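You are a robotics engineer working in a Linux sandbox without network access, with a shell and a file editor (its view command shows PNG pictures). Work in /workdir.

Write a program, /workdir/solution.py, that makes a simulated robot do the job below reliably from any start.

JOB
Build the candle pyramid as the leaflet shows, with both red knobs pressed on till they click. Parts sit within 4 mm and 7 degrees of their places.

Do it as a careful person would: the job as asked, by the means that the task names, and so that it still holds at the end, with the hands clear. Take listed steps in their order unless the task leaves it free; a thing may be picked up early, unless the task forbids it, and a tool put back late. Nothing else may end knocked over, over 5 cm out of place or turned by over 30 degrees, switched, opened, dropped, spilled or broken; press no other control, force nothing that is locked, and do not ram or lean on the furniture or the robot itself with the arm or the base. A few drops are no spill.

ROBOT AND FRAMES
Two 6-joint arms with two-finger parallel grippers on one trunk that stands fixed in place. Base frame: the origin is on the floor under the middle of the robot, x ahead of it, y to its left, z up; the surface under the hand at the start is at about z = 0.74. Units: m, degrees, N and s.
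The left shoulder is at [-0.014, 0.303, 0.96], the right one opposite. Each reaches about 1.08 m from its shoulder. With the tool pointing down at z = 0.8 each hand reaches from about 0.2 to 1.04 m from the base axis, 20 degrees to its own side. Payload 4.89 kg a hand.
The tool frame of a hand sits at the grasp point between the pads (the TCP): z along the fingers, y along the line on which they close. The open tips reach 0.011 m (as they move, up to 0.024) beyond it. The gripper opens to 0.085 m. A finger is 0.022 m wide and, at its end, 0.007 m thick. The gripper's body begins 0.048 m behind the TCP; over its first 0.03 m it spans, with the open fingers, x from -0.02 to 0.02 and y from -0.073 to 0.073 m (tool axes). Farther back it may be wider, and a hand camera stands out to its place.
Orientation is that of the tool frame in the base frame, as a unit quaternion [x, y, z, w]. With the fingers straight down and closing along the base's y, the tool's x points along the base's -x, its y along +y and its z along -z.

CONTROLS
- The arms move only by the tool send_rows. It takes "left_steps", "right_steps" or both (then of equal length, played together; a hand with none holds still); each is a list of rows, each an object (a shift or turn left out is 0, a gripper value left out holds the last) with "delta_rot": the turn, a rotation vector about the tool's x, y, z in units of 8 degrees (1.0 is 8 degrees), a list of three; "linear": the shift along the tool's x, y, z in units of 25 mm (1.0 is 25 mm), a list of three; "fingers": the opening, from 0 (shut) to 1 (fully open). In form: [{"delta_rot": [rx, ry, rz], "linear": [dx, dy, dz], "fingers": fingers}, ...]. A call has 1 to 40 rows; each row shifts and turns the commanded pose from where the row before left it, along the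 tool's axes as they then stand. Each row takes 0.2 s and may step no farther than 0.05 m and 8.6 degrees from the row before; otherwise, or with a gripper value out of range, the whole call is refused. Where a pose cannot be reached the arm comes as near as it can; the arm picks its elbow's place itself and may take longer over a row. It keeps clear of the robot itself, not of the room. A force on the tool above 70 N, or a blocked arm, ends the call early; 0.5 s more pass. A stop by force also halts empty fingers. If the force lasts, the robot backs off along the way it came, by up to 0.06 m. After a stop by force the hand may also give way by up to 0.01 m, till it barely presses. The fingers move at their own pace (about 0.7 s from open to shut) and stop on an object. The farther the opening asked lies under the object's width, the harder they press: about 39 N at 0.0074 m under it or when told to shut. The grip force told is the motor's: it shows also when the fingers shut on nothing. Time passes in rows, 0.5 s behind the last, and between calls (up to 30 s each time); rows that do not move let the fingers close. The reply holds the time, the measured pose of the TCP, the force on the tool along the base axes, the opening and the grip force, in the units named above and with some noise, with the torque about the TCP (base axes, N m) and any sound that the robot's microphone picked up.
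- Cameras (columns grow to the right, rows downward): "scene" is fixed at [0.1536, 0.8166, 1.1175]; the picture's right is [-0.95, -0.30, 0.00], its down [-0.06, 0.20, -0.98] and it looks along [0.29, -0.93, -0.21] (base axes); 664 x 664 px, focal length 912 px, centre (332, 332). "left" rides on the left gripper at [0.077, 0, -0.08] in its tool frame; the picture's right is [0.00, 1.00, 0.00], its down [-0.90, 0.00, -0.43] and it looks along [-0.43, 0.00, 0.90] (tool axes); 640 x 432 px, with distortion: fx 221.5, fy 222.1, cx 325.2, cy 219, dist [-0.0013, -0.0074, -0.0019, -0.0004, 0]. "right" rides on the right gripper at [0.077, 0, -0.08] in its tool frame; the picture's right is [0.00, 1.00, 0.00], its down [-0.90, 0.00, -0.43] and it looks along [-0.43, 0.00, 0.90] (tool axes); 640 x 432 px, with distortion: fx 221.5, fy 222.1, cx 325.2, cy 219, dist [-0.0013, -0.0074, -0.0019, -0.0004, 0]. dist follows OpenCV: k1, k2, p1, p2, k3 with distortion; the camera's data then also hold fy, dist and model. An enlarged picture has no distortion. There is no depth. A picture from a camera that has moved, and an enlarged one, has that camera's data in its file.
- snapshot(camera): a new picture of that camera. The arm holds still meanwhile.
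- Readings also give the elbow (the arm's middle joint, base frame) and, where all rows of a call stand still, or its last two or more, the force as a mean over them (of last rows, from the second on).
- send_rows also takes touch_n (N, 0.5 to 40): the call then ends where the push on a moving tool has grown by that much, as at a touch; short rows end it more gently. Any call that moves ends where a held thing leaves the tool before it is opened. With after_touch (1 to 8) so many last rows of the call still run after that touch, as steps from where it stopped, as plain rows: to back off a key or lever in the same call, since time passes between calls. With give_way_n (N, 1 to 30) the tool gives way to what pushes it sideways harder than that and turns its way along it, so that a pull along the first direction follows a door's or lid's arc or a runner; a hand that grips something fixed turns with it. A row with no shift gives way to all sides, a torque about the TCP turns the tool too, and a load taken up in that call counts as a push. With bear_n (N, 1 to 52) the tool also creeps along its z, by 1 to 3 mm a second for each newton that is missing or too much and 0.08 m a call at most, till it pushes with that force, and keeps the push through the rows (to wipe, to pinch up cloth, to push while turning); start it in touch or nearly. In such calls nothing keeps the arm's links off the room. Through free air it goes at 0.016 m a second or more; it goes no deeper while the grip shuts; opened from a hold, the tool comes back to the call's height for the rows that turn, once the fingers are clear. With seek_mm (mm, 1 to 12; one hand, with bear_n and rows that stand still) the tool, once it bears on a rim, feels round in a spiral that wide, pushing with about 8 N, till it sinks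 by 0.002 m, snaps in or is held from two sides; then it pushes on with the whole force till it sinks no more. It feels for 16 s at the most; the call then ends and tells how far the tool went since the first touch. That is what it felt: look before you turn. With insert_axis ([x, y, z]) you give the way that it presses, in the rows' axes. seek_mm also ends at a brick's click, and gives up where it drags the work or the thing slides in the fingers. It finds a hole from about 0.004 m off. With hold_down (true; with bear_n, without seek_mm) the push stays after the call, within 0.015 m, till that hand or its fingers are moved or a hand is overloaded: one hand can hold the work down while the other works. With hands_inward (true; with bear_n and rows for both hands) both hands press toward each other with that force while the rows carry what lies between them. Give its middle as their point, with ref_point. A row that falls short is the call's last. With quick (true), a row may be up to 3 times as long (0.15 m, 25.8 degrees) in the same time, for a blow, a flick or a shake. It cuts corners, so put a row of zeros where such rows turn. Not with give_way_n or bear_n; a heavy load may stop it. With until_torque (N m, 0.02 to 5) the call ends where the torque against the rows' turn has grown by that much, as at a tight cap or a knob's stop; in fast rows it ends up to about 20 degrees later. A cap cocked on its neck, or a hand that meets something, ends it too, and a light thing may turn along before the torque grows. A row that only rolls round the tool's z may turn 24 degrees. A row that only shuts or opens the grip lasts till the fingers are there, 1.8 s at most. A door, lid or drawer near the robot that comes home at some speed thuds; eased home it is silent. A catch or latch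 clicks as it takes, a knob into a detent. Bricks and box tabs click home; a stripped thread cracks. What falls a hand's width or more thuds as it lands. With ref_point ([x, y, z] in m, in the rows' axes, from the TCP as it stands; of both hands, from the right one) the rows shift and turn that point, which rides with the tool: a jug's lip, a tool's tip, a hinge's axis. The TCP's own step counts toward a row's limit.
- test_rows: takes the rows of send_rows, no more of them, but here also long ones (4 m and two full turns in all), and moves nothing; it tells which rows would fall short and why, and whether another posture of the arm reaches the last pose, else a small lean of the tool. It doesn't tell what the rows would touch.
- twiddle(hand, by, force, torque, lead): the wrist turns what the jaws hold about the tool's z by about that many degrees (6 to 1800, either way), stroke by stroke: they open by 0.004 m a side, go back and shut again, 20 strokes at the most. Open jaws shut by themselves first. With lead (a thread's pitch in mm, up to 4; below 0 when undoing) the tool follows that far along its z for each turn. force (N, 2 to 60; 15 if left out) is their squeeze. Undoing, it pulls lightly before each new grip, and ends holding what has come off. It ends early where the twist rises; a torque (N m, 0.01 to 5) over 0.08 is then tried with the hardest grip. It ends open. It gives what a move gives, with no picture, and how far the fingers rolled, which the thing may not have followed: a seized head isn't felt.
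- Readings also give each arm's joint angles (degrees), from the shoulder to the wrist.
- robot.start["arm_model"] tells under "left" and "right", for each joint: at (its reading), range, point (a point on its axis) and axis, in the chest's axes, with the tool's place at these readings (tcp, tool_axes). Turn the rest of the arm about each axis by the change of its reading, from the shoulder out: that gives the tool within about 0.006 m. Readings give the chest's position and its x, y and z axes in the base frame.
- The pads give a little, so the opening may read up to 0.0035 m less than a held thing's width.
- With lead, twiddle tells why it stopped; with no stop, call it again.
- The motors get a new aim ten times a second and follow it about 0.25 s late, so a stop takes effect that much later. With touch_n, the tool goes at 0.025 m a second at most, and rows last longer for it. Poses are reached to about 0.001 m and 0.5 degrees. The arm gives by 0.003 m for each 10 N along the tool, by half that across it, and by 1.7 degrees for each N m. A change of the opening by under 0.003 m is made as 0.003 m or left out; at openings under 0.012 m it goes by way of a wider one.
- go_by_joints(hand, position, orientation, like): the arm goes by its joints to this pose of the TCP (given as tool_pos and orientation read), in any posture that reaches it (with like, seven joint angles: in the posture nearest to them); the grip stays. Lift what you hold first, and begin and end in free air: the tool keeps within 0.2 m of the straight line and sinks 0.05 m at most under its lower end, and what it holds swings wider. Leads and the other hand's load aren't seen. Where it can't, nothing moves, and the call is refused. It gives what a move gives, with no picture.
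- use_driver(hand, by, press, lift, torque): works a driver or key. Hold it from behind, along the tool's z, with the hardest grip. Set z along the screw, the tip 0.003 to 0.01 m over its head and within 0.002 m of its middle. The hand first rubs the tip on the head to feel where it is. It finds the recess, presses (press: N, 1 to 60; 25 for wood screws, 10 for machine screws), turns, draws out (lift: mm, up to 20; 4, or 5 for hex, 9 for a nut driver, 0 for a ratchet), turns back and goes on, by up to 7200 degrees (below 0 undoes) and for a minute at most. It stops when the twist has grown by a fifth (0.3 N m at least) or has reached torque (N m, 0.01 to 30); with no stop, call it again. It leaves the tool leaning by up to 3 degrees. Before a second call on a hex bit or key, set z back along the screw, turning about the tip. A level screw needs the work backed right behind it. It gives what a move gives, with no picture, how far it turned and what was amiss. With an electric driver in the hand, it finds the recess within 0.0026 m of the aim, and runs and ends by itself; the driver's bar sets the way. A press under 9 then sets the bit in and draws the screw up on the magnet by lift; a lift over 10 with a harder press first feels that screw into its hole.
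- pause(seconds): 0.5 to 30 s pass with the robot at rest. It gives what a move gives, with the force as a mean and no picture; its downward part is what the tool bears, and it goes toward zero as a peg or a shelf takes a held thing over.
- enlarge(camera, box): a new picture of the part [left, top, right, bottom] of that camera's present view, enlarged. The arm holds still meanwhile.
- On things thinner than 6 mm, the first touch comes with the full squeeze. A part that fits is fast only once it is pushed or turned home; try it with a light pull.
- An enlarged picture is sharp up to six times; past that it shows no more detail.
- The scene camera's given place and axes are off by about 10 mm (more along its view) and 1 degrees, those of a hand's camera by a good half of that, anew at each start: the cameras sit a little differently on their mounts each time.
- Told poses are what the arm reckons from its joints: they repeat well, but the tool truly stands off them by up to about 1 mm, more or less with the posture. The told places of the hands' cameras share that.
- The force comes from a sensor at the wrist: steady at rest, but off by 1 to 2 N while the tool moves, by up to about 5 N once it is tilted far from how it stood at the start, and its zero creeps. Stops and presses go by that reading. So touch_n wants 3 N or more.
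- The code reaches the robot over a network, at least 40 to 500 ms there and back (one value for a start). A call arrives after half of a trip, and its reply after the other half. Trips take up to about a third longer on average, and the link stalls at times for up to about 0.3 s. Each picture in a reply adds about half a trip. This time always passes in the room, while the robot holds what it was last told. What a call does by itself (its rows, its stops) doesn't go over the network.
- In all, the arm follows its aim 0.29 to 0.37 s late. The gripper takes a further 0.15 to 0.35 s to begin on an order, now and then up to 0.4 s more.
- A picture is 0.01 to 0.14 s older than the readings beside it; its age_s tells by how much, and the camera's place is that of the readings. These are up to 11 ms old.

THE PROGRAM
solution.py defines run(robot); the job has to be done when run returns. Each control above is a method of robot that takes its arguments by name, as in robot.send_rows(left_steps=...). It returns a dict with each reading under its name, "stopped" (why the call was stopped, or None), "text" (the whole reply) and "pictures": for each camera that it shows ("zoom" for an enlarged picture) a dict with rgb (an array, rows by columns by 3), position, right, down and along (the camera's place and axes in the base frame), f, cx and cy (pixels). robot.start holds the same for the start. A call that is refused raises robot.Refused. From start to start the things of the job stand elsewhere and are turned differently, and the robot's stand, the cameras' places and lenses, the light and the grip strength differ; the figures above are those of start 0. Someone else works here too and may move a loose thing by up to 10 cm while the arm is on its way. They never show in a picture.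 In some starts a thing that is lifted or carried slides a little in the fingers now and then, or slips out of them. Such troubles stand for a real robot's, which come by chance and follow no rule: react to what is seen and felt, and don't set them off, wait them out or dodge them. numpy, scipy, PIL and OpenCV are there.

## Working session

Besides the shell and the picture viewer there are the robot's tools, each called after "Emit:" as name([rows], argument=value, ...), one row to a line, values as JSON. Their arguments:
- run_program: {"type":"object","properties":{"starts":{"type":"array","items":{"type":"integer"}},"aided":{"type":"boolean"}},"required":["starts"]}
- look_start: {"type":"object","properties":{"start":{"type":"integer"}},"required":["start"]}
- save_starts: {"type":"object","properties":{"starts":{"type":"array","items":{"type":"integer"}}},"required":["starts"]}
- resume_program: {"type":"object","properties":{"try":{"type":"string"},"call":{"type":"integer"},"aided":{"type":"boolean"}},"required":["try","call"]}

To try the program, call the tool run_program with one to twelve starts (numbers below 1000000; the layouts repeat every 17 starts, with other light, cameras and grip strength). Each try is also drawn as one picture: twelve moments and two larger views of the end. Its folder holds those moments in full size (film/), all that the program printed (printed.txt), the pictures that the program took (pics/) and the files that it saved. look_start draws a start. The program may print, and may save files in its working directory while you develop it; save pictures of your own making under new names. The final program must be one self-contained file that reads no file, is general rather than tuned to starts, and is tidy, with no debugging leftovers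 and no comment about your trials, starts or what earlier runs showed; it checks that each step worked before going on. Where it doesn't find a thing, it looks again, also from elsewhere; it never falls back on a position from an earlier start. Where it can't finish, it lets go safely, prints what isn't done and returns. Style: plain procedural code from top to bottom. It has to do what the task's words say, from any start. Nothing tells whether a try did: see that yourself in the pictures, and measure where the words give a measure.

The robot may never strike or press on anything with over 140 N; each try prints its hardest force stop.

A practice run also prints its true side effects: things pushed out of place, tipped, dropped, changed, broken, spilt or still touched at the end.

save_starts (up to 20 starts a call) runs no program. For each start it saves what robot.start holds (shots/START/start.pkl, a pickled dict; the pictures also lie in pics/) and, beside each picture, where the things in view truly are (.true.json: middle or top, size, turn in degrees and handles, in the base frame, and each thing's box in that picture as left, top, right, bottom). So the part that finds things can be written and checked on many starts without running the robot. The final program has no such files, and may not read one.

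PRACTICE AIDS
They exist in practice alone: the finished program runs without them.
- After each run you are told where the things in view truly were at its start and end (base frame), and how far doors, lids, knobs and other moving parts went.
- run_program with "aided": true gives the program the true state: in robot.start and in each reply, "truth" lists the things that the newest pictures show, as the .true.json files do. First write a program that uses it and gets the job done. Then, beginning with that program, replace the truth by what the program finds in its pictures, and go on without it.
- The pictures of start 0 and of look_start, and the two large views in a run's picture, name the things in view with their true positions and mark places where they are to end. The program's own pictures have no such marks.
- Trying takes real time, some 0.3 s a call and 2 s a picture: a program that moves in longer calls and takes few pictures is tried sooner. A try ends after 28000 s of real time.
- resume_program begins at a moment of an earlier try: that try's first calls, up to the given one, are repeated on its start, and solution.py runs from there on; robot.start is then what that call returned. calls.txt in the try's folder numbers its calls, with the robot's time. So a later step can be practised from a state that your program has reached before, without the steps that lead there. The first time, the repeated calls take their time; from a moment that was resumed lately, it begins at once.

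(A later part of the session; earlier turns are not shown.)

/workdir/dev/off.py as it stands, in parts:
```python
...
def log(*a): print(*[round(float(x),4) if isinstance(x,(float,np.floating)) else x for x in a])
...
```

```bash
cd /workdir/dev && cat j_build.py dev.py sub.py
```

```text
# ---------------------------------------------------------------- building

# The seats in the leaflet's order: what goes there, what it goes into or onto, its place (on the turntable, or else on
# the base) and how deep it goes (mm).
SEATS = [(('turntable',), 'base', (0, 0, -8), 10),
         *[(FIGURES, 'turntable', (x, y, 12), 7) for x, y in NICHES],
         *[(('candle',), 'base', (x, y, -11), 12.4) for x, y in CUPS],
         *[(('pillar',), 'base', (x, y, -10), 10) for x, y in POSTS],
         (('spindle',), 'turntable', (0, 0, 19), 20),
         (('beam',), 'pillar', (0, 0, 100), 22),
         *[(('knob',), 'pillar', (x, y, 112), 10) for x, y in POSTS],
         (('wheel',), 'spindle', (0, 0, 137), 14)]
# The parts that may need a push, with the height of their tops (mm).
TIGHT = {'candle': 63, 'pillar': 132, 'spindle': 140, 'knob': 21}


def open_seats():
    return [seat for seat in SEATS if all(part['seat'] != seat for part in built())]


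def pose_of(seat):
    _, host, spot, _ = seat
    pose = built(host)[0]['pose'] if host == 'turntable' and built(host) else raised(world['base'], -0.008 * (host == 'turntable'))
    return frame(carry(pose, np.multiply(spot, MM)), turn(Z, heading(pose[:3, 0])))


def seated(kind, seat):
    """What is noted of a part as it comes into a seat."""
    return dict(kind=kind, seat=seat, floor=pose_of(seat)[2, 3] + seat[3] * MM * (kind in SUNK), clicked=False, pressed=0, righted=0)


def home_of(part):
    """The pose in its seat that is nearest to a part's present one."""
    seat = pose_of(part['seat'])
    off = heading(part['pose'][:3, 0]) - heading(seat[:3, 0])
    return spun(seat, off - wrap(off, PERIOD[part['kind']]) if part['kind'] in PERIOD else off)


def errors_of(part):
    """How far a part's middle is beside and above its place (mm), and how far the part is turned from it (degrees)."""
    home, middle = home_of(part), middle_of(part['kind'])
    x, y, z = (carry(part['pose'], middle) - carry(home, middle)) / MM
    return np.hypot(x, y), z, np.degrees(Rotation.from_matrix((inv(home) @ part['pose'])[:3, :3]).magnitude())


def sits_well(part):
    aside, above, turned = errors_of(part)
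    return aside < 2.7 and abs(above) < 2.5 and turned < 4.5


def measure_seat(robot, hand, near, seat):
    """Looks at what a seat is in or on, and gives the seat's pose."""
    host, depth, target = seat[1], seat[3] * MM, pose_of(seat)
    if host == 'base':
        measure_base(robot, hand, near, target[:3, 3] + depth * Z)
        return pose_of(seat)
    if host == 'turntable':
        if not inspect(robot, hand, near, built(host)[0], 1.5):
            raise Trouble('the turntable is not where it was')
        return pose_of(seat)
    rods = built('pillar') if seat[0] == ('beam',) else [min(built(host), key=lambda rod: apart(rod['pose'], target))]
    tops = [measure_top(robot, hand, near, rod) for rod in rods]
    off = wrap(heading(tops[0] - tops[1]) - heading(target[:3, 0]), 180) if len(tops) == 2 else 0
    return spun(frame(np.mean(tops, 0) - depth * Z, target[:3, :3]), off)


def line_up(robot, part, seat):
    """Carries the held part over its seat and measures both; gives the stages of the way in as poses and depths, and the turn."""
    hand, kind, depth = part['hand'], part['kind'], seat[3] * MM
    for _ in range(3):
        turned = choose_turn(part, pose_of(seat), depth)
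        over = within_reach(hand, raised(spun(pose_of(seat), turned) @ inv(part['grip']), depth + (0.05 if kind == 'beam' else 0.02)))
        fly(robot, hand, over)
        target = spun(measure_seat(robot, hand, over, seat), turned)
        stages = [(target, depth)]
        if kind == 'beam':
            stages.insert(0, (frame(measure_top(robot, hand, over, built('spindle')[0]) - 0.010 * Z, target[:3, :3]), 0.010))
        fly(robot, hand, over)
        if not measure_grip(robot, hand, part):
            raise Trouble(f'the {kind} cannot be made out in the fingers')
        if placing_risk(part, target, depth, 0.005, obstacles(), cKDTree(world['cloth'])) < np.inf:
            return stages, turned
    raise Trouble(f'there is no room to put the {kind} in')


def place(robot, part, seat):
    """Puts the held part into its seat and lets go."""
    for _ in range(2):
        stages, turned = line_up(robot, part, seat)
        if all(insert(robot, part, *stage) for stage in stages):
            break
    else:
        raise Trouble(f"the {part['kind']} does not go in")
    part.update(seated(part['kind'], seat), clicked=clicked())
    let_go(robot, part)
    part['pose'] = spun(stages[-1][0], -turned)


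def straighten(robot, hand, part):
    """Grips a part that is askew in its seat and sets it right."""
    plan, floor, home = choose_grasp(part, part['pose'], 0, hands=[hand]), part['floor'], home_of(part)
    part['righted'] += 1
    if not plan:
        return
    seize(robot, part, plan)
    part['floor'] = floor
    measure_grip(robot, hand, part)
    seat, idle = part.pop('seat'), push(hand, 0)
    go(robot, hand, raised(home @ inv(part['grip']), max(0, (part['pose'] - home)[2, 3])), step=0.002, rest=2, touch_n=15)
    if part['kind'] in FIGURES:
        dip(robot, part, home, seat[3] * MM, idle)
    else:
        lower(robot, part, home, idle)
    let_go(robot, part)
    part.update(seat=seat, pose=home)


def follow_turntable(part):
    """Keeps the turntable and the figures on it together, after one of them has been measured."""
    if part['kind'] in FIGURES:
        turntable, spot = built('turntable')[0], part['seat'][2]
        x, y, z = carry(inv(turntable['pose']), part['pose'][:3, 3]) / MM
        off = wrap(heading((x, y)) - heading(spot))
        if 5 < abs(off) < 60 and abs(np.hypot(x, y) - np.hypot(*spot[:2])) < 3 and abs(z - spot[2]) < 2.5 + 0.2 * min(tilt(part['pose']), 20):
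            turntable['pose'] = spun(turntable['pose'], off)
    for figure in built(*FIGURES):
        if figure is not part:
            figure['pose'] = home_of(figure)


def secure(robot, hand, part):
    """Looks how a part sits in its seat, and presses it home or sets it right as long as there is need and hope."""
    kind = part['kind']
    while True:
        near = command[hand] if apart(command[hand], part['pose']) < 0.05 else lookout(hand, part)
        there = inspect(robot, hand, near, part, 2)
        if kind in ('turntable', *FIGURES):
            follow_turntable(part)
        elif there and part['seat'][1] == 'base' and not sits_well(part):
            pose = part['pose']
            measure_base(robot, hand, near, pose[:3, 3])
            part['pose'] = pose
        aside, above, turned = errors_of(part)
        log('  seated', kind, there, aside, above, turned, part['clicked'])
        if not there or apart(part['pose'], home_of(part)) > 0.005 or above > part['seat'][3] - 1 or tilt(part['pose']) > 20:
            del part['seat']
            if not there:
                forget(part)
            raise Trouble(f'the {kind} is not in its seat')
        if kind in TIGHT and aside < 2.7 and part['pressed'] < 2 and (above > 2 or kind == 'knob' and not part['clicked']):
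            push_home(robot, hand, part)
        elif not sits_well(part) and part['righted'] < 3:
            straighten(robot, hand, part)
        else:
            return


def recheck(robot, hand, part):
    """Secures a part; one that has left its seat is a loose part again."""
    try:
        secure(robot, hand, part)
    except Trouble:
        if 'seat' in part:
            raise


def review(robot):
    """Looks at all that is built from three sides, sees to the parts that do not sit well, and gives the views."""
    hand = nearer_hand(world['base'])
    make_room(robot, hand)
    views = list(round_base(robot, hand, ((-90, 0, 0.26, 0), (0, 20, 0.28, 0), (90, 0, 0.26, 0))))
    views = [dict(view, near=depth_map(view, built())) for view in views]
    pose, share = fit(slabs()[0], views, (2, 2, 1, 0.15, 0.15, 1))
    log('review', [v['n'] for v in views], share, (pose - world['base'])[:3, 3] / MM)
    if share < 0.4:
        raise Trouble('the base is not where it was')
    move_base(pose)
    for part in built('wheel') or sorted(built(), key=lambda part: (part['kind'] not in FIGURES, SEATS.index(part['seat']))):
        others = [thing for thing in parts if thing is not part]
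        pose, share = refit(part, [dict(view, near=depth_map(view, others)) for view in views], 2)
        log('  review', part['kind'], share, np.array(errors_of(dict(part, pose=pose))))
        if share < 0.45 or not sits_well(dict(part, pose=pose)) or part['kind'] == 'knob' and not (part['clicked'] or part['pressed'] > 1):
            recheck(robot, hand, part)
    return views


def adopt(robot, views):
    """Looks for parts that have dropped into their seats, and counts them as built."""
    for seat, kind in [(seat, kind) for seat in open_seats() for kind in seat[0]]:
        if seat in open_seats() and len(built(kind)) < COUNT[kind] and (seat[1] == 'base' or built(seat[1])):
            part, shown = seated(kind, seat), [dict(view, near=depth_map(view, built())) for view in views]
            part['pose'], share = best_fit([refit(dict(part, pose=raised(pose_of(seat), up * MM)), shown, 3) for up in np.arange(0, seat[3], 5)])
            log('  adopt', kind, seat[2], share, np.array(errors_of(part)))
            if share > 0.55 and errors_of(part)[0] < 8:
                parts[:] = [kept for kept in parts if 'seat' in kept or apart(kept['pose'], part['pose']) > 0.02] + [part]
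                recheck(robot, nearer_hand(world['base']), part)


def choose_way(part, seat):
    """The plan for a part, and the resting place that it leads to if the part has to be gripped anew."""
    target, depth = pose_of(seat), seat[3] * MM
    plan = choose_grasp(part, target, depth) if seat == open_seats()[0] else None
    cost = plan['cost'] + 4 * (part['kind'] == 'knob' and tilt(part['pose']) > 20) if plan else np.inf
    rest, relay = choose_relay(part, target, depth, cost + 0.5) if cost > 3.4 + 0.8 * part.get('relaid', 0) else (None, None)
    return (rest, relay) if relay else (None, plan)


def size_up(robot, part, seat):
    """Looks at a loose part with the hand that is to take it; gives what choose_way gives."""
    looked = []
    while True:
        rest, plan = choose_way(part, seat)
        hand = plan['hand'] if plan else nearer_hand(part['pose'])
        log(part['kind'], seat[2], hand, plan and ('slant', round(angle_between(plan['grip'][:3, 2], -Z)), 'wide', round(plan['width'] / MM), 'firm', round(plan['firm'], 1), 'cost', round(plan['cost'], 2)), 'relay' * (rest is not None))
        make_room(robot, hand)
        if hand in looked:
            return rest, plan
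        looked.append(hand)
        if abs(reading[hand]['width'] - 0.06) > 0.01:
            set_fingers(robot, hand, 0.06)
        near = within_reach(hand, raised(plan['pick'], plan['rise'] + 0.01)) if plan else lookout(hand, part)
        if not inspect(robot, hand, near, part, 4):
            mistaken.append(part)
            raise Trouble(f"the {part['kind']} is not where it was")


def fetch(robot, seat):
    """Takes a part that has fallen onto the base, or else the easiest for a seat; gives it, and the place to lay it if it cannot go in yet."""
    def ease(part):
        plan = choose_grasp(part, pose_of(seat), seat[3] * MM)
        return part['kind'] == 'tree', plan['cost'] if plan else np.inf
    loose = [part for part in parts if 'seat' not in part]
    strays = [part for part in loose if apart(part['pose'] @ frame(middle_of(part['kind'])), world['base']) < 0.095]
    choice = [part for part in loose if part['kind'] in seat[0]]
    if not choice:
        raise Trouble(f"no {' or '.join(seat[0])} was found")
    part = strays[0] if strays else min(choice, key=ease)
    seat = next(seat for seat in open_seats() if part['kind'] in seat[0])
    for nudges in itertools.count():
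        rest, plan = size_up(robot, part, seat)
        if plan and (plan['cost'] < 7 or nudges > 1 or not choose_nudge(part)):
            break
        if nudges == 4:
            raise Trouble(f"the {part['kind']} cannot be taken")
        nudge(robot, part)
    failed.append((part['kind'], plan['hand'], plan['pick']))
    seize(robot, part, plan)
    go(robot, plan['hand'], raised(plan['pick'], plan['rise']), step=0.008)
    return part, rest


def fill(robot, seat):
    """Does the next step toward filling a seat."""
    part, rest = fetch(robot, seat)
    hand = part['hand']
    if rest is not None:
        set_down(robot, part, [spun(rest, part['turned'])])
    else:
        place(robot, part, seat)
        for placed in [part] + [figure for figure in built(*FIGURES) if figure is not part and part['kind'] in FIGURES]:
            secure(robot, hand, placed)
    failed.pop()
    if world.pop('thud', False):
        raise Trouble('something was heard to fall')


def take_stock(robot, attempt):
    """Frees both hands, checks what is built, and finds all other parts."""
    for hand in HANDS:
        free_hand(robot, hand)
    world.pop('thud', None)
    views = survey(robot, attempt)
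    close = review(robot) if built() else []
    if close:
        adopt(robot, close)
    parts[:] = built()
    find_all([sifted(view) for view in views], close)


def finish(robot):
    """Puts down what a hand still holds, and takes both hands clear."""
    for hand in HANDS:
        try:
            free_hand(robot, hand)
            park(robot, hand)
        except (Trouble, robot.Refused) as trouble:
            print(f'The {hand} hand could not be put away: {trouble}.')


def run(robot):
    wake(robot)
    setbacks = []
    while len(setbacks) < 20 and setbacks.count(len(built())) < 6:
        try:
            take_stock(robot, len(setbacks))
            while open_seats():
                checkpoint()
                if open_seats()[0][0] in (('spindle',), ('wheel',)):
                    review(robot)
                fill(robot, open_seats()[0])
            break
        except (Trouble, robot.Refused) as trouble:
            log('TROUBLE', trouble)
            print(f'Setback: {trouble}.')
            setbacks.append(len(built()))
    finish(robot)
    undone = [' or '.join(seat[0]) + ' not in place' for seat in open_seats()]
    undone += [part['kind'] + ' askew' for part in built() if not sits_well(part)]
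    undone += ['no click heard from a knob' for part in built('knob') if not part['clicked']]
    print('Not done: ' + ', '.join(undone) + '.' if undone else 'The pyramid is built.')

import pickle, time, os, base64, traceback
np.set_printoptions(precision=2, suppress=True, linewidth=200)
T0 = [time.time(), 0.0, 0, 0]
LAST = [None]
twists = []
RESUME = None
LOGF = open('log.txt', 'w')
def heard(): return [l for l in LAST[0]['text'].split('\n') if 'heard' in l]
def log(*a):
    print(f'[{T0[1]:.0f}|{T0[3]}]', *[round(float(x), 2) if isinstance(x, (float, np.floating)) else x for x in a], file=LOGF, flush=True)
_look, _note, _run, _take_stock = look, note, run, take_stock
def note(reply):
    T0[1] = reply['time']; LAST[0] = reply; return _note(reply)
def look(robot, hand, points=None, thing=None, margin=0.012):
    v = _look(robot, hand, points, thing, margin); T0[2] += 1; v['n'] = T0[2]
    d = {k: x for k, x in v.items() if k != 'image'}
    d.update(world={k: x for k, x in world.items() if k not in ('cloth', 'table')}, parts=[dict(p) for p in parts], table=dict(table_colour), time=T0[1], thing=thing and dict(thing), mounts=dict(mount))
    cv2.imwrite(f'v{T0[2]:03d}.png', robot.last['pictures']['zoom']['rgb'][:, :, ::-1]); pickle.dump(d, open(f'v{T0[2]:03d}.pkl', 'wb'))
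    return v
STATE = ('command', 'reading', 'shoulder', 'lens', 'mount', 'table_colour', 'world', 'parts', 'failed', 'mistaken', 'offsets')
STOP = 99
class Done(Exception): pass
def checkpoint():
    if len(built()) >= STOP: raise Done
    pickle.dump(({k: globals()[k] for k in STATE}, T0), open(f'state{T0[3]}.pkl', 'wb'))
def take_stock(robot, attempt):
    if RESUME is None or attempt: return _take_stock(robot, attempt)
    S, t = min((pickle.loads(base64.b64decode(r)) for r in RESUME), key=lambda s: abs(s[1][1] - robot.start['time']) + 1000 * np.abs(s[0]['reading']['left']['pose'][:3, 3] - robot.start['left_tool_pos']).sum() + 1000 * np.abs(s[0]['reading']['right']['pose'][:3, 3] - robot.start['right_tool_pos']).sum()); T0[1:] = t[1:]
    for k in S:
        if isinstance(S[k], dict): globals()[k].update(S[k])
        else: globals()[k][:] = S[k]
    for p in parts:
        if 'seat' in p: p['seat'] = next(s for s in SEATS if s[0] == p['seat'][0] and s[2][:2] == p['seat'][2][:2]); p.setdefault('clicked', False); p.setdefault('pressed', 0); p.setdefault('righted', 0)
    world['calibrated'] = list(HANDS)
_wake = wake
def wake(robot):
    if RESUME is None: _wake(robot)
class Counted:
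    def __init__(s, r): s.r, s.start, s.Refused = r, r.start, r.Refused
    def __getattr__(s, name):
        def call(**k):
            s.last = getattr(s.r, name)(**k); T0[3] += 1; return s.last
        return call
def run(robot):
    try: _run(Counted(robot))
    except Done: log('STOPPED')
    except Exception: log('CRASH', traceback.format_exc()); raise
    finally: log('real', time.time() - T0[0])
def truly(name='turnt', key='tilt'):
    t = [t for t in LAST[0].get('truth', []) if name in t['name']]
    return t[0].get(key) if t else ''
def sub(f,a,b):
    s=open(f).read(); assert s.count(a)==1,(f,s.count(a),a); open(f,'w').write(s.replace(a,b))
def func(f,name,new):
    import re
    s=open(f).read(); m=re.search(r'^def '+name+r'\(.*?(?=^\S|\Z)',s[s.index('def '+name+'('):].replace('\ndef ','\n\0def ').replace('\0',''),re.S|re.M)
    i=s.index('def '+name+'('); n=re.search(r'\n\n\n+(?=\S)',s[i:]); j=i+n.start() if n else len(s.rstrip())
    open(f,'w').write(s[:i]+new.strip('\n')+s[j:])
```

```bash
cd /workdir/dev && cat f_plan.py
```

```text
# ---------------------------------------------------------------- routes and grasps

# For each kind: where along its axis it is gripped (from, best, to), its width there, how far the finger tips
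# pass that point, and the height on the part under which the tips must not go (all mm).
GRIP = {'tree': (15, 18, 20, 26, 8, 8.7), 'snowman': (16, 19, 21, 25, 8, 8.7), 'candle': (35, 45, 53, 14, 12, 20),
        'pillar': (89, 98, 106, 18, 12, 20), 'spindle': (100, 118, 132, 8, 15, 30), 'turntable': (25, 30, 35, 22, 8, 20.5),
        'wheel': (27, 32, 36, 18, 7.5, 23), 'knob': (10, 11, 12, 24, 7, 3), 'beam': (6, 6, 9, 24, 4, 1.5)}
# Other places at which a rod may be gripped to lay it down elsewhere.
SPARE_GRIPS = {'candle': [(20, 28, 36, 14, 12, 0), (4, 10, 18, 14, 12, 0)], 'spindle': [(z - 12, z, z + 12, 8, 15, 0) for z in (15, 50, 85)],
               'pillar': [(50, 59, 68, 18, 12, 0), (12, 17, 21, 18, 12, 0), (118, 126, 131, 8, 12, 111)]}
SPREAD = 0.012


def obstacles(without=None, cloth=False):
    things = [dict(kind=kind, pose=world[kind]) for kind in ('base', 'leaflet', *PLATE) if kind in world]
    things += [part for part in parts if part is not without and not part.get('hand')]
    points = [carry(thing['pose'], SKIN[thing['kind']]) for thing in things]
    return cKDTree(np.vstack(points + [world['cloth']] * cloth))


def laden_balls(hand, width):
    """The gripper, and what it holds, as balls in the tool frame."""
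    balls, part = hand_balls(round(width, 3)), held(hand)
    if part:
        points = carry(part['grip'], SKIN[part['kind']][::7])
        balls = np.vstack([balls, np.column_stack([points, np.full(len(points), MM)])])
    return balls


def gaps(hand, pose, balls, tree):
    """How far each of the balls, and of the arm's lower links, is from the table, the things on it and the wall."""
    links = posture(hand, pose)[2]
    centres, radii = np.vstack([carry(pose, balls[:, :3]), links[:, :3]]), np.r_[balls[:, 3], links[:, 3]]
    distance = np.minimum(centres[:, 2] - TABLE, radii + 0.02)
    for group, bound in ((radii < 0.012, 0.032), (radii >= 0.012, 0.08)):
        distance[group] = np.minimum(distance[group], tree.query(centres[group], distance_upper_bound=bound)[0])
    return np.minimum(distance - radii, headroom(centres, radii) + 0.02)


def ways(hand, start, goal):
    """Ways from start to goal as corner poses: the direct one, then up, across and down. A load is kept low."""
    yield [start, goal]
    path, swerves = (goal - start)[:3, 3] * [1, 1, 0], (0, 0.07, -0.07, 0.15, -0.15)
    aside = np.cross(Z, unit(path)) if np.linalg.norm(path) > 0.05 else toward(heading(start[:3, 3] - shoulder[hand]))
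    options = itertools.product((0, 0.02, 0.04, 0.07, 0.1, 0.14, 0.19), swerves, swerves)
    for rise, first, last in sorted(options, key=lambda way: way[0] + (0.2 if held(hand) else 0.8) * (abs(way[1]) + abs(way[2]))):
        a, b = (off_wall(hand, raised(pose, max(start[2, 3], goal[2, 3]) + rise - pose[2, 3])) for pose in (start, goal))
        leg = route(hand, a, b, 0.02)
        bends = [within_reach(hand, shifted(leg[k], swerve * aside)) for k, swerve in ((len(leg) // 8, first), (-1 - len(leg) // 8, last)) if swerve]
        if all(reachable(hand, bend, -0.003) for bend in bends):
            yield [start, a, *bends, b, goal]


def clear_ways(hand, goal, width):
    """Lists of poses that lead to a goal: first the mildest ways that are well clear of everything, then the narrow ones."""
    tree, balls = obstacles(cloth=True), laden_balls(hand, max(reading[hand]['width'], width or 0))
    ends, narrow = min(gaps(hand, pose, balls, tree).min() for pose in (command[hand], goal)), []
    for corners in ways(hand, command[hand], goal):
        straight_up, straight_down = (int(apart(*leg) < 0.03) for leg in (corners[:2], corners[-2:]))
        level, gap = corners[straight_up:len(corners) - straight_down] if len(corners) > 2 else corners, np.inf
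        for pose in itertools.chain(level, *(route(hand, a, b, 0.012) for a, b in zip(level, level[1:]))):
            gap = min(gap, gaps(hand, pose, balls, tree).min())
            if gap < 0.002:
                break
        if gap >= 0.002:
            legs = [route(hand, a, b) + [b] for a, b in zip(corners, corners[1:]) if not np.allclose(a, b, atol=1e-5)]
            poses = sum(legs, []) or [goal]
            if gap >= (min(0.014, ends - 0.001) if len(corners) == 2 and ends > 0.007 else 0.014):
                if held(hand) and len(corners) > 2: log('   carry', [np.round(c[:3, 3], 2).tolist() for c in corners])
                yield poses
            else:
                narrow.append((gap, poses))
    yield from (poses for _, poses in sorted(narrow, key=lambda way: -way[0]))


def fly_to_any(robot, hand, goals, width=None):
    """Goes to the first of some poses that there is a way to; tells whether there was one."""
    for goal in goals:
        for poses in itertools.islice(clear_ways(hand, goal, width), 24):
            verdict = test(robot, hand, poses)
            if 'fall short' not in verdict:
                send(robot, hand, poses, width=width, rest=1)
                return True
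            if 'no clear posture' in verdict:
                break
    return False


def fly(robot, hand, goal, width=None):
    if not fly_to_any(robot, hand, [goal], width):
        raise Trouble(f'the {hand} hand has no clear way')


def parking(hand):
    swing = np.clip(heading(world['base'][:3, 3] - shoulder[hand]) - 65 * SIDE[hand], -55, 25)
    return off_wall(hand, frame([*(shoulder[hand] + 0.33 * toward(swing))[:2], 0.98], pointing(swing)))


def park(robot, hand):
    if apart(command[hand], parking(hand)) > 0.03:
        fly(robot, hand, parking(hand))


def make_room(robot, hand):
    """Parks the other arm."""
    park(robot, other(hand))


def side_grip(slant, low, place, high, width, bite, lowest):
    """A part's pose in a tool that is so many degrees off its axis (above zero, with the camera high), its width, and where the pads may touch."""
    axes = turn(Y, 180 - slant)
    corner = place - bite * abs(axes[2, 2]) - 11 * abs(axes[0, 2])
    pose = frame((finger_reach(width * MM) - bite * MM) * Z, axes) @ frame(-(place + max(0, lowest - corner)) * MM * Z)
    return pose, width * MM, np.linspace(low * Z, high * Z, 15) * MM


def grips_for(part, seat):
    """Ways to hold a part, mildest first: each is a rating and what side_grip gives."""
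    kind, before, after, middle = part['kind'], tilt(part['pose']), tilt(seat), middle_of(part['kind'])
    places = [(GRIP[kind], 151, 0)] + [(place, 98, 0.5) for place in SPARE_GRIPS.get(kind, ()) if min(before, after) > 20]
    grips = [(extra + 0.00035 * ((before - a) ** 2 + (after - a) ** 2) + 0.004 * min(a, 100), *side_grip(sign * a, *place))
             for place, most, extra in places for a in np.arange(0, most, 7.5) for sign in ((-1, 1) if a else (1,))
             if abs(after - a) < 70 and abs(before - a) < 70]
    if middle[2] < 0.035 and min(before, after) > 60:
        grips += [(1.5 + 50 * abs(x), frame([x, 0, finger_reach(2 * middle[2]) - 0.008], turn(Z, roll) @ turn(Y, 90)) @ frame(-middle),
                   2 * middle[2], middle[None]) for x in (0, 0.005, -0.005) for roll in (90, -90)]
    return sorted(grips, key=lambda grip: grip[0])


def over_table(grip, rest, tips):
    """A grip made so much shallower that the finger tips stay over the table when the part is laid at rest."""
    rest = min((spun(rest, heading(rest[2, :3]) + a) for a in (0, 180)), key=lambda pose: (pose @ inv(grip))[2, 2])
    tool = rest @ inv(grip)
    return inv(raised(tool, max(0, TABLE + 0.0003 - (carry(tool, tips[:, :3])[:, 2] - tips[:, 3]).min()))) @ rest


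def firmness(points, width):
    """How far (mm) the best of some points in the tool's frame is inside the pads' edges."""
    return np.minimum(0.011 - abs(points[:, 0]), finger_reach(width) - points[:, 2]).max() / MM


def risk(hand, pose, width, rise, tree, cloth):
    """A rating of the way straight down to a pose with the fingers so wide open; infinite where it cannot be gone."""
    if not (reachable(hand, pose) and reachable(hand, raised(pose, rise), 0.002)):
        return np.inf
    balls = hand_balls(round(width, 3))
    (*_, roll), stretch, links = posture(hand, pose)
    needed = np.where(np.r_[balls[:, 3], links[:, 3]] > 0.0045, 0.005, 0.0007)
    total = 25 * max(0, stretch - 0.77) + 0.01 * max(0, abs(roll) - 130)
    for height in np.arange(0, rise, 0.012):
        gap = gaps(hand, raised(pose, height), balls, tree) - needed
        if gap.min() < 0:
            return np.inf
        total += 0.03 * (np.maximum(0, 1 - gap / 0.01) ** 2).sum()
    if cloth.n:
        total += 0.05 * (cloth.query(carry(pose, balls[:, :3]), distance_upper_bound=0.045)[0] < balls[:, 3] + 0.004).sum()
    return total


def rise_for(hold, tool):
    """How far the tool has to rise for the finger tips to be well over the part that it has held at this pose."""
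    tips = carry(tool, hand_balls(round(hold['width'] + SPREAD, 3))[:, :3])[:, 2].min()
    return max(0.03, carry(tool @ hold['grip'], SKIN[hold['kind']])[:, 2].max() + 0.012 - tips)


def turns_for(kind):
    """The turns about its own axis with which a part may go into its seat."""
    return np.arange(0, 360, PERIOD.get(kind, 15))


def placing_risk(hold, seat, depth, spare, tree, cloth):
    tool = seat @ inv(hold['grip'])
    if tool[2, 2] > -0.25:
        return np.inf
    return risk(hold['hand'], raised(tool, spare), hold['width'] + SPREAD, max(rise_for(hold, tool), depth + 0.015), tree, cloth)


def choose_turn(part, seat, depth):
    """The turn with which the held part is best put into its seat."""
    tree, cloth = obstacles(), cKDTree(world['cloth'])

    def cost(turned):
        rating = placing_risk(part, spun(seat, turned), depth, 0.001, tree, cloth)
        if rating == np.inf:
            rating = 5 + placing_risk(part, spun(seat, turned), depth, 0.005, tree, cloth)
        return rating + 0.002 * posture_change(part['hand'], spun(seat, turned) @ inv(part['grip']))
    least, turned = min((cost(turned), turned) for turned in part['turned'] + turns_for(part['kind']))
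    if least == np.inf:
        raise Trouble(f"the {part['kind']} cannot be put in as it lies in the fingers")
    return turned


def choose_grasp(part, seat, depth, limit=np.inf, hands=HANDS):
    """The best way to take a part so that it can be put straight into a seat: hand, grip, and where to pick it."""
    kind, pose, best = part['kind'], part['pose'], dict(cost=limit)
    tree, cloth = obstacles(part), cKDTree(world['cloth'])
    if abs(tilt(pose) - 90) > 60:
        spins = np.arange(0, 360, {'beam': 180, 'turntable': 22.5}.get(kind, 15))
    else:
        spins = heading(pose[2, :3]) + np.array([0, 12, -12, 25, -25, 180, 192, 168, 205, 155])
    for (effort, plain, width, touched), hand in itertools.product(grips_for(part, seat), hands):
        rough, places = effort + 0.3 * (apart(command[hand], parking(hand)) < 0.03), {}
        tips = np.vstack([hand_balls(round(width + more, 3)) for more in (0, SPREAD)])
        if tilt(seat) > 20:
            plain = over_table(plain, seat, tips)
        for spin in spins:
            tool = spun(pose, spin) @ inv(plain)
            if rough > best['cost'] or tool[2, 2] > -0.4 or not reachable(hand, tool):
                continue
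            for _ in range(5):
                tool = raised(tool, max(0, 0.0013 - gaps(hand, tool, tips[tips[:, 2] > finger_reach(width) - 0.011], tree).min()))
            hold = dict(kind=kind, hand=hand, grip=inv(tool) @ pose, width=width, pick=tool)
            firm, rise = firmness(carry(hold['grip'], touched), width), rise_for(hold, tool)
            cost = rough + 0.25 * max(0, 6.5 - firm) ** 2 + 0.002 * posture_change(hand, tool)
            cost += sum(0.7 for tried in failed if tried[:2] == (kind, hand) and (tried[2] * tool)[:3, :3].sum() > 2.7)
            if firm > 2 and cost < best['cost']:
                cost += risk(hand, tool, width + SPREAD, rise, tree, cloth)
            if firm <= 2 or cost >= best['cost']:
                continue
            for turned in turns_for(kind) - spin * (kind not in PERIOD):
                key = (round(turned + spin) % 360, *np.round(hold['grip'][:3, 3], 3))
                if key not in places:
                    places[key] = placing_risk(hold, spun(seat, turned), depth, 0.001, tree, cloth)
                if cost + places[key] < best['cost']:
                    best = dict(hold, cost=cost + places[key], rise=rise, turned=turned, firm=firm)
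    return best if 'hand' in best else None


def resting_places(part):
    """Poses in which a part can be laid down on a clear spot of the table, nearest to the base first."""
    kind, things = part['kind'], obstacles(part, cloth=True).data
    room = cKDTree(things[:, :2]).query(world['table'])[0] - np.linalg.norm(SKIN[kind] - middle_of(kind), axis=1).max()
    spots = sorted(world['table'][room > 0.025], key=lambda spot: np.linalg.norm(spot - world['base'][:2, 3]))
    chosen = []
    for spot in spots:
        if len(chosen) < 5 and all(np.linalg.norm(spot - earlier) > 0.07 for earlier in chosen):
            chosen.append(spot)
    slants = [RESTS[kind][0][0]] + [85] * int(kind == 'knob' and tilt(part['pose']) > 100)
    return [frame([*spot, 0], turn(Z, a)) @ resting(kind, slant, TABLE) for slant in slants for spot in chosen for a in range(0, 360, 30)]


def choose_relay(part, seat, depth, limit):
    """A pose on the table from which a part is much easier to put into its seat, and the way to lay it there."""
    best = None, None
    for rest in resting_places(part) if choose_grasp(part, part['pose'], 0) else ():
        kept, part['pose'] = part['pose'], rest
        onward = choose_grasp(part, seat, depth, min(limit, 3.3))
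        part['pose'] = kept
        plan = onward and choose_grasp(part, rest, 0, limit - onward['cost'])
        if plan:
            best, limit = (rest, plan), plan['cost'] + onward['cost'] - 0.3
            if plan['cost'] < 1.3:
                break
    return best


def strokes_for(part):
    """Shifts along the table that would bring a part farther into the open, each with its gain."""
    skin, things = carry(part['pose'], SKIN[part['kind']][::5]), obstacles(part, cloth=True).data
    low, tall = (cKDTree(things[things[:, 2] > skin[:, 2].min() + height, :2]) for height in (0.004, 0.05))
    table, middle = cKDTree(world['table']), skin.mean(0)

    def room(shift):
        near = [min(tree.query((skin + shift)[:, :2])[0].min(), most) for tree, most in ((low, 0.025), (tall, 0.06))]
        return near[0], near[0] + 0.3 * near[1] - 0.5 * table.query((middle + shift)[:2])[0] - 0.08 * np.linalg.norm(shift)
    strokes, (gap, start) = [], room(np.zeros(3))
    for yaw in range(0, 360, 10):
        for length in np.arange(0.01, 0.13, 0.01):
            left, rating = room(length * toward(yaw))
            if left < min(gap, 0.002) + 0.02 * (length - 0.06) - 0.0005:
                break
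            strokes.append((rating - start, length * toward(yaw)))
    return sorted((stroke for stroke in strokes if stroke[0] > 0 and np.linalg.norm(stroke[1]) > 0.025), key=lambda stroke: -stroke[0])


def choose_nudge(part):
    """The best way to push a part that is in no hole into the open with the shut finger tips: hand, first pose and shift of the tool, and of the part."""
    skin, tree, cloth = carry(part['pose'], SKIN[part['kind']]), obstacles(part), cKDTree(world['cloth'])
    whole, axis, best = obstacles(), carry(part['pose'], np.outer((1, 0.05, 1.95), middle_of(part['kind']))), (np.inf, None)
    for gain, shift in () if part['floor'] else strokes_for(part):
        way = unit(shift)
        for aim in axis[axis @ way <= axis[0] @ way]:
            ahead = skin[abs((skin - aim) @ np.cross(Z, way)) < 0.006]
            back, floor = ((aim - ahead) @ way).max() + 0.016, skin[:, 2].min() + 0.002
            for hand, (lean, yaw), roll in itertools.product(HANDS, [(0, 0)] + [(25, a) for a in range(0, 360, 60)], range(0, 360, 90)):
                cost = -100 * gain + 0.02 * lean + 0.8 * (abs(way @ part['pose'][:3, 2]) < 0.9 and aim @ way < axis[0] @ way)
                tool = frame(aim - back * way, turn(toward(yaw), lean) @ pointing(heading(way), 0, roll)) @ frame(-finger_reach(0) * Z)
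                lowest = carry(tool, hand_balls(0.0)[:, :3])[:, 2].min()
                for height in np.arange(floor, ahead[:, 2].max() - 0.004, 0.004) if cost < best[0] and reachable(hand, tool) else ():
                    first, stroke = raised(tool, height - lowest), shift + 0.008 * way
                    total = cost + 80 * (height - floor) + risk(hand, first, 0, 0.04, whole, cloth)
                    for share in np.linspace(1, 0.1, 7):
                        total += risk(hand, shifted(first, share * stroke), 0, 0.04, tree, cloth) / 7 if total < best[0] else 0
                    best = min(best, (total, (hand, first, stroke, shift)), key=lambda option: option[0])
    return best[1]


def posture_change(hand, pose):
    return abs(posture(hand, pose)[0] - posture(hand, command[hand])[0])[1:].sum()
```

```bash
cd /workdir/dev && cat g_start.py t59.py t52.py; cat resume.sh build.sh
```

```text
# ---------------------------------------------------------------- getting the lie of the table

def wake(robot):
    note(robot.start)
    for store in (parts, failed, mistaken, world, *offsets.values()):
        store.clear()
    world.update(cloth=np.zeros((0, 3)), calibrated=[])
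    for hand in HANDS:
        command[hand], mount[hand] = reading[hand]['pose'], CAMERA
        picture = robot.start['pictures'][hand]
        lens[hand] = dict(f=picture['f'], centre=np.array([picture['cx'], picture['cy']]), size=np.array(picture['rgb'].shape[1::-1]))
        table_colour[hand] = np.float32([4.93, 0.10, 0.14])
        shoulder[hand] = np.add(robot.start['chest position'], robot.start['arm_model'][hand]['point'][0])


def seek_base(robot):
    """Looks for the base from where the hands are, and then from high over each side of the table."""
    for swing, hand in itertools.product((None, 0, 25, -25), HANDS):
        if swing is not None:
            yaw = SIDE[hand] * swing
            fly(robot, hand, frame(shoulder[hand] + 0.4 * toward(yaw) + 0.15 * Z, pointing(yaw, 20)))
        pose = find_base([look(robot, hand)])
        if pose is not None:
            return spun(pose, 180 * (pose[:3, 1] @ pose[:3, 3] < 0))
        if swing is not None:
            fly(robot, hand, frame(shoulder[hand] + 0.4 * X + 0.15 * Z, pointing(0)))
    raise Trouble('the base was not found')


def round_base(robot, hand, sides):
    """Goes to these sides of the base in turn, and gives an enlarged view of it and of what is built from each."""
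    middle, things = world['base'][:3, 3], [slabs()[0], *built()]
    points = np.vstack([carry(thing['pose'], SKIN[thing['kind']][::20]) for thing in things])
    yaw = heading(middle - shoulder[hand]) - 9 * SIDE[hand]
    for roll, lean, distance, aside in sides:
        poses = [aimed(middle + aside * toward(yaw + 90), distance + extra, pointing(yaw, lean + more, roll))
                 for more in (0, 10, 20, 30, 40) for extra in (0, 0.04, 0.08, 0.12)]
        poses = [pose for pose in poses if reachable(hand, pose, 0.01) and pose[2, 3] > max(0.925, points[:, 2].max() + 0.05)]
        if fly_to_any(robot, hand, poses[:9:4]):
            yield look(robot, hand, points, margin=0.03)


def calibrate(robot, hand):
    """Looks at the base from several sides and works out how the camera really sits on the hand."""
    seen, sides = [], ((0, 25, 0.34, 0), (-80, 0, 0.27, 0), (-150, 0, 0.30, 0), (0, 0, 0.24, 0.08), (0, 0, 0.24, -0.08),
                       (0, -15, 0.24, 0), (80, 0, 0.27, 0), (150, 10, 0.30, 0))
    for view in round_base(robot, hand, sides):
        pose = find_base([view])
        pose, share = (None, 0) if pose is None else fit(dict(kind='base', pose=pose), [view], (1, 1, 2, 0.7, 0.7, 0.3))
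        if share > 0.5:
            world['base'] = pose
            seen.append((view['told'], inv(view['camera']) @ pose))
            learn_table_colour(hand, [view])
    level = frame([*world['base'][:2, 3], BASE], turn(Z, heading(world['base'][:3, 0])))

    def misfit(x):
        base = nudged(level, np.r_[x[6:9], 0, 0, x[9]])
        errors = [inv(base) @ np.mean(offsets[hand], 0) @ told @ nudged(CAMERA, x[:6]) @ local for told, local in seen]
        errors = [np.r_[e[:3, 3] / 0.00015, Rotation.from_matrix(e[:3, :3]).as_rotvec(degrees=True) / [0.12, 0.12, 0.06]] for e in errors]
        return np.r_[np.ravel(errors), x[:3] / 0.007, x[3:6] / 0.01, x[8] / 0.0005]
    while len(seen) >= 4:
        result = least_squares(misfit, np.zeros(10), loss='soft_l1', f_scale=2, x_scale='jac')
        errors = np.sqrt(np.mean(result.fun[:-7].reshape(-1, 6) ** 2, axis=1))
        log('mount', hand, len(seen), result.x[:3] / MM, np.degrees(result.x[3:6]), world['base'][:3, 3], heading(world['base'][:3, 0]), errors)
        if errors.max() < 5:
            mount[hand], world['base'] = nudged(CAMERA, result.x[:6]), nudged(level, np.r_[result.x[6:9], 0, 0, result.x[9]])
            world['calibrated'].append(hand)
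            return
        del seen[errors.argmax()]
    raise Trouble(f'the views of the {hand} camera do not agree on where the base is')


def overview(robot, hand, attempt):
    """Whole pictures from above this hand's side of the base, from other places at each attempt."""
    middle, views = world['base'][:3, 3], []
    for angle, far, lean in ((0, 0.06, 0), (30, 0.28, 12), (80, 0.32, 4), (125, 0.26, -8)):
        spot = middle + far * toward(heading(-middle) + SIDE[hand] * angle) + min(attempt, 1) * 0.07 * toward(137 * attempt)
        yaw = heading(spot - shoulder[hand]) - 10 * SIDE[hand]
        poses = [frame([*(spot - pull * toward(yaw))[:2], 1.05], pointing(yaw, lean + 100 * pull)) for pull in (0, 0.04, 0.08, 0.12, 0.16)]
        if fly_to_any(robot, hand, [pose for pose in poses if reachable(hand, pose, 0.01)]):
            views.append(look(robot, hand))
            if 'back' not in world:
                find_boards(views)
    return views


def survey(robot, attempt):
    """Finds the base and makes sure of the cameras; gives views of the whole table."""
    views = []
    if len(world['calibrated']) < 2:
        world['base'] = seek_base(robot)
    for hand in ('right', 'left'):
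        make_room(robot, hand)
        if hand not in world['calibrated']:
            calibrate(robot, hand)
        seen = overview(robot, hand, attempt)
        log('overview', hand, [v['n'] for v in seen])
        views += seen
    pose = find_base(views)
    if pose is None:
        raise Trouble('the base was not found')
    if apart(pose, world['base']) > 0.002 or angle_between(pose[:3, 0], world['base'][:3, 0]) > 1:
        move_base(frame([*pose[:2, 3], BASE], turn(Z, heading(pose[:3, 0]))))
    for hand in HANDS:
        learn_table_colour(hand, [view for view in views if view['hand'] == hand])
    return views
from off import *
run='064_start338'
V=[load(run,n) for n in (54,55)]; th=V[0]['thing']; parts[:]=V[0]['parts']; world.update(V[0]['world'])
p=th['pose']
print([(a,round(float(hollowness(V,spun(p,a))),2)) for a in range(-90,90,2) if hollowness(V,spun(p,a))>0.15])
ims=[overlay(v,'turntable',spun(p,30)) for v in V]
for a in (0,30):
    q,s=fit(dict(th,pose=spun(p,a)),V,(1.5,1.5,0.7,1,1,4)); print(a,s,heading(q[:3,0])-heading(p[:3,0]))
g0=load(run,57)['thing']['grip']
for n in (57,58,59):
    v=load(run,n); part=dict(v['thing'],grip=g0); part['pose']=v['tool']@part['grip']
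    pads = carry(inv(part['grip']), (finger_reach(part['width']) - 0.009) * Z)
    anchor = spun(part['pose'], heading(part['grip'][1, :3]) - 90) @ frame(pads * Z)
    R=[]
    for a in (-12,-8,-4,0,4,8,12):
      for b in (-2,0,2):
        st=dict(part,pose=anchor@frame(axes=turn(Y,a)@turn(X,b))@inv(anchor)@part['pose'])
        pose,s=fit(st,[v],(2,0.4,2,1.5,3,0),anchor); D=inv(anchor) @ pose @ inv(part['pose']) @ anchor
        R.append((round(s,2),(D[:3,3]/MM).round(1).tolist(),Rotation.from_matrix(D[:3,:3]).as_rotvec(degrees=True).round(1).tolist(),pose))
    R.sort(key=lambda r:-r[0]); print(n,[r[:3] for r in R[:4]])
    if n>57: ims.append(overlay(v,'tree',R[0][3]))
mont(ims,'/workdir/v/m.png',2,800)
from off import *
import off
CASES=[('061_start313',n) for n in (123,157,181,229,244,272)]+[('061_start315',n) for n in (120,140,166,195)]
def case(run,n):
    V=[load(run,k) for k in range(n,n+3)]; d=V[0]; world.clear(); world.update(d['world']); table_colour.update(d['table'])
    parts[:]=[p for p in d['parts'] if 'seat' in p]
    return [dict(v,near=depth_map(v,parts)) for v in V]
if __name__=='__main__':
    ims=[]
    for c in (CASES[3],CASES[6]):
        V=case(*c); S=[sifted(v) for v in V]
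        ch=atlas(S,world['base'][:3,3],0.13)
        ims+=[np.uint8(255*np.dstack([colours(S[0])[...,EDGE]]*3)),np.uint8(255*np.dstack([colours(S[0])[...,ORANGE]]*3))]
        z=0.772 if c==CASES[3] else 0.78
        ims+=[cv2.resize(np.dstack([level_slice(ch,z)[k]]*3),None,fx=4,fy=4,interpolation=0) for k in (EDGE,ORANGE)]
    mont(ims,'/workdir/v/m.png',4,440)
#!/bin/bash
# usage: resume.sh run:call [run:call ...] [extra.py]
cd /workdir/dev
python3 - "$@" > /tmp/resume.py <<'P'
import base64,sys
print('RESUME =',[base64.b64encode(open('/workdir/runs/%s/state%s.pkl'%tuple(a.split(':')),'rb').read()).decode() for a in sys.argv[1:] if ':' in a])
for a in sys.argv[1:]:
    if ':' not in a: print(open(a).read())
P
./build.sh /tmp/resume.py
#!/bin/bash
cd /workdir/dev
cat [a-k]_*.py dev.py $@ > ../solution.py
python3 -m py_compile ../solution.py && wc -l ../solution.py
```

```bash
cd /workdir/runs && python3 - <<'P'
import glob,re,collections
C=collections.Counter()
for f in sorted(glob.glob('0[56]*_start*/log.txt')):
    seq=[];out=[]
    for l in open(f):
        if '  dip ' in l: seq.append(l)
        elif ('seated' in l or 'TROUBLE' in l or 'inspect turntable' in l) and seq:
            out.append(len(seq)); C[len(seq)]+=1; seq=[]
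    if any(o>1 for o in out): print(f,out)
print(C)
P
cd /workdir/dev && python3 t59.py 2>&1 | head -3
```

```text
050_start307/log.txt [1, 7, 1, 1]
050_start308/log.txt [2, 1]
053_start307/log.txt [1, 1, 1, 1, 2, 1]
064_start338/log.txt [1, 3]
Counter({1: 73, 2: 2, 7: 1, 3: 1})
[(-8, 0.37), (-6, 0.56), (-4, 0.6), (-2, 0.62), (0, 0.63), (2, 0.52), (4, 0.2), (26, 0.58), (28, 0.5), (30, 0.18)]
0 0.7068417448967999 -3.238255942033163
30 0.5110332769169601 31.187726854757784
```

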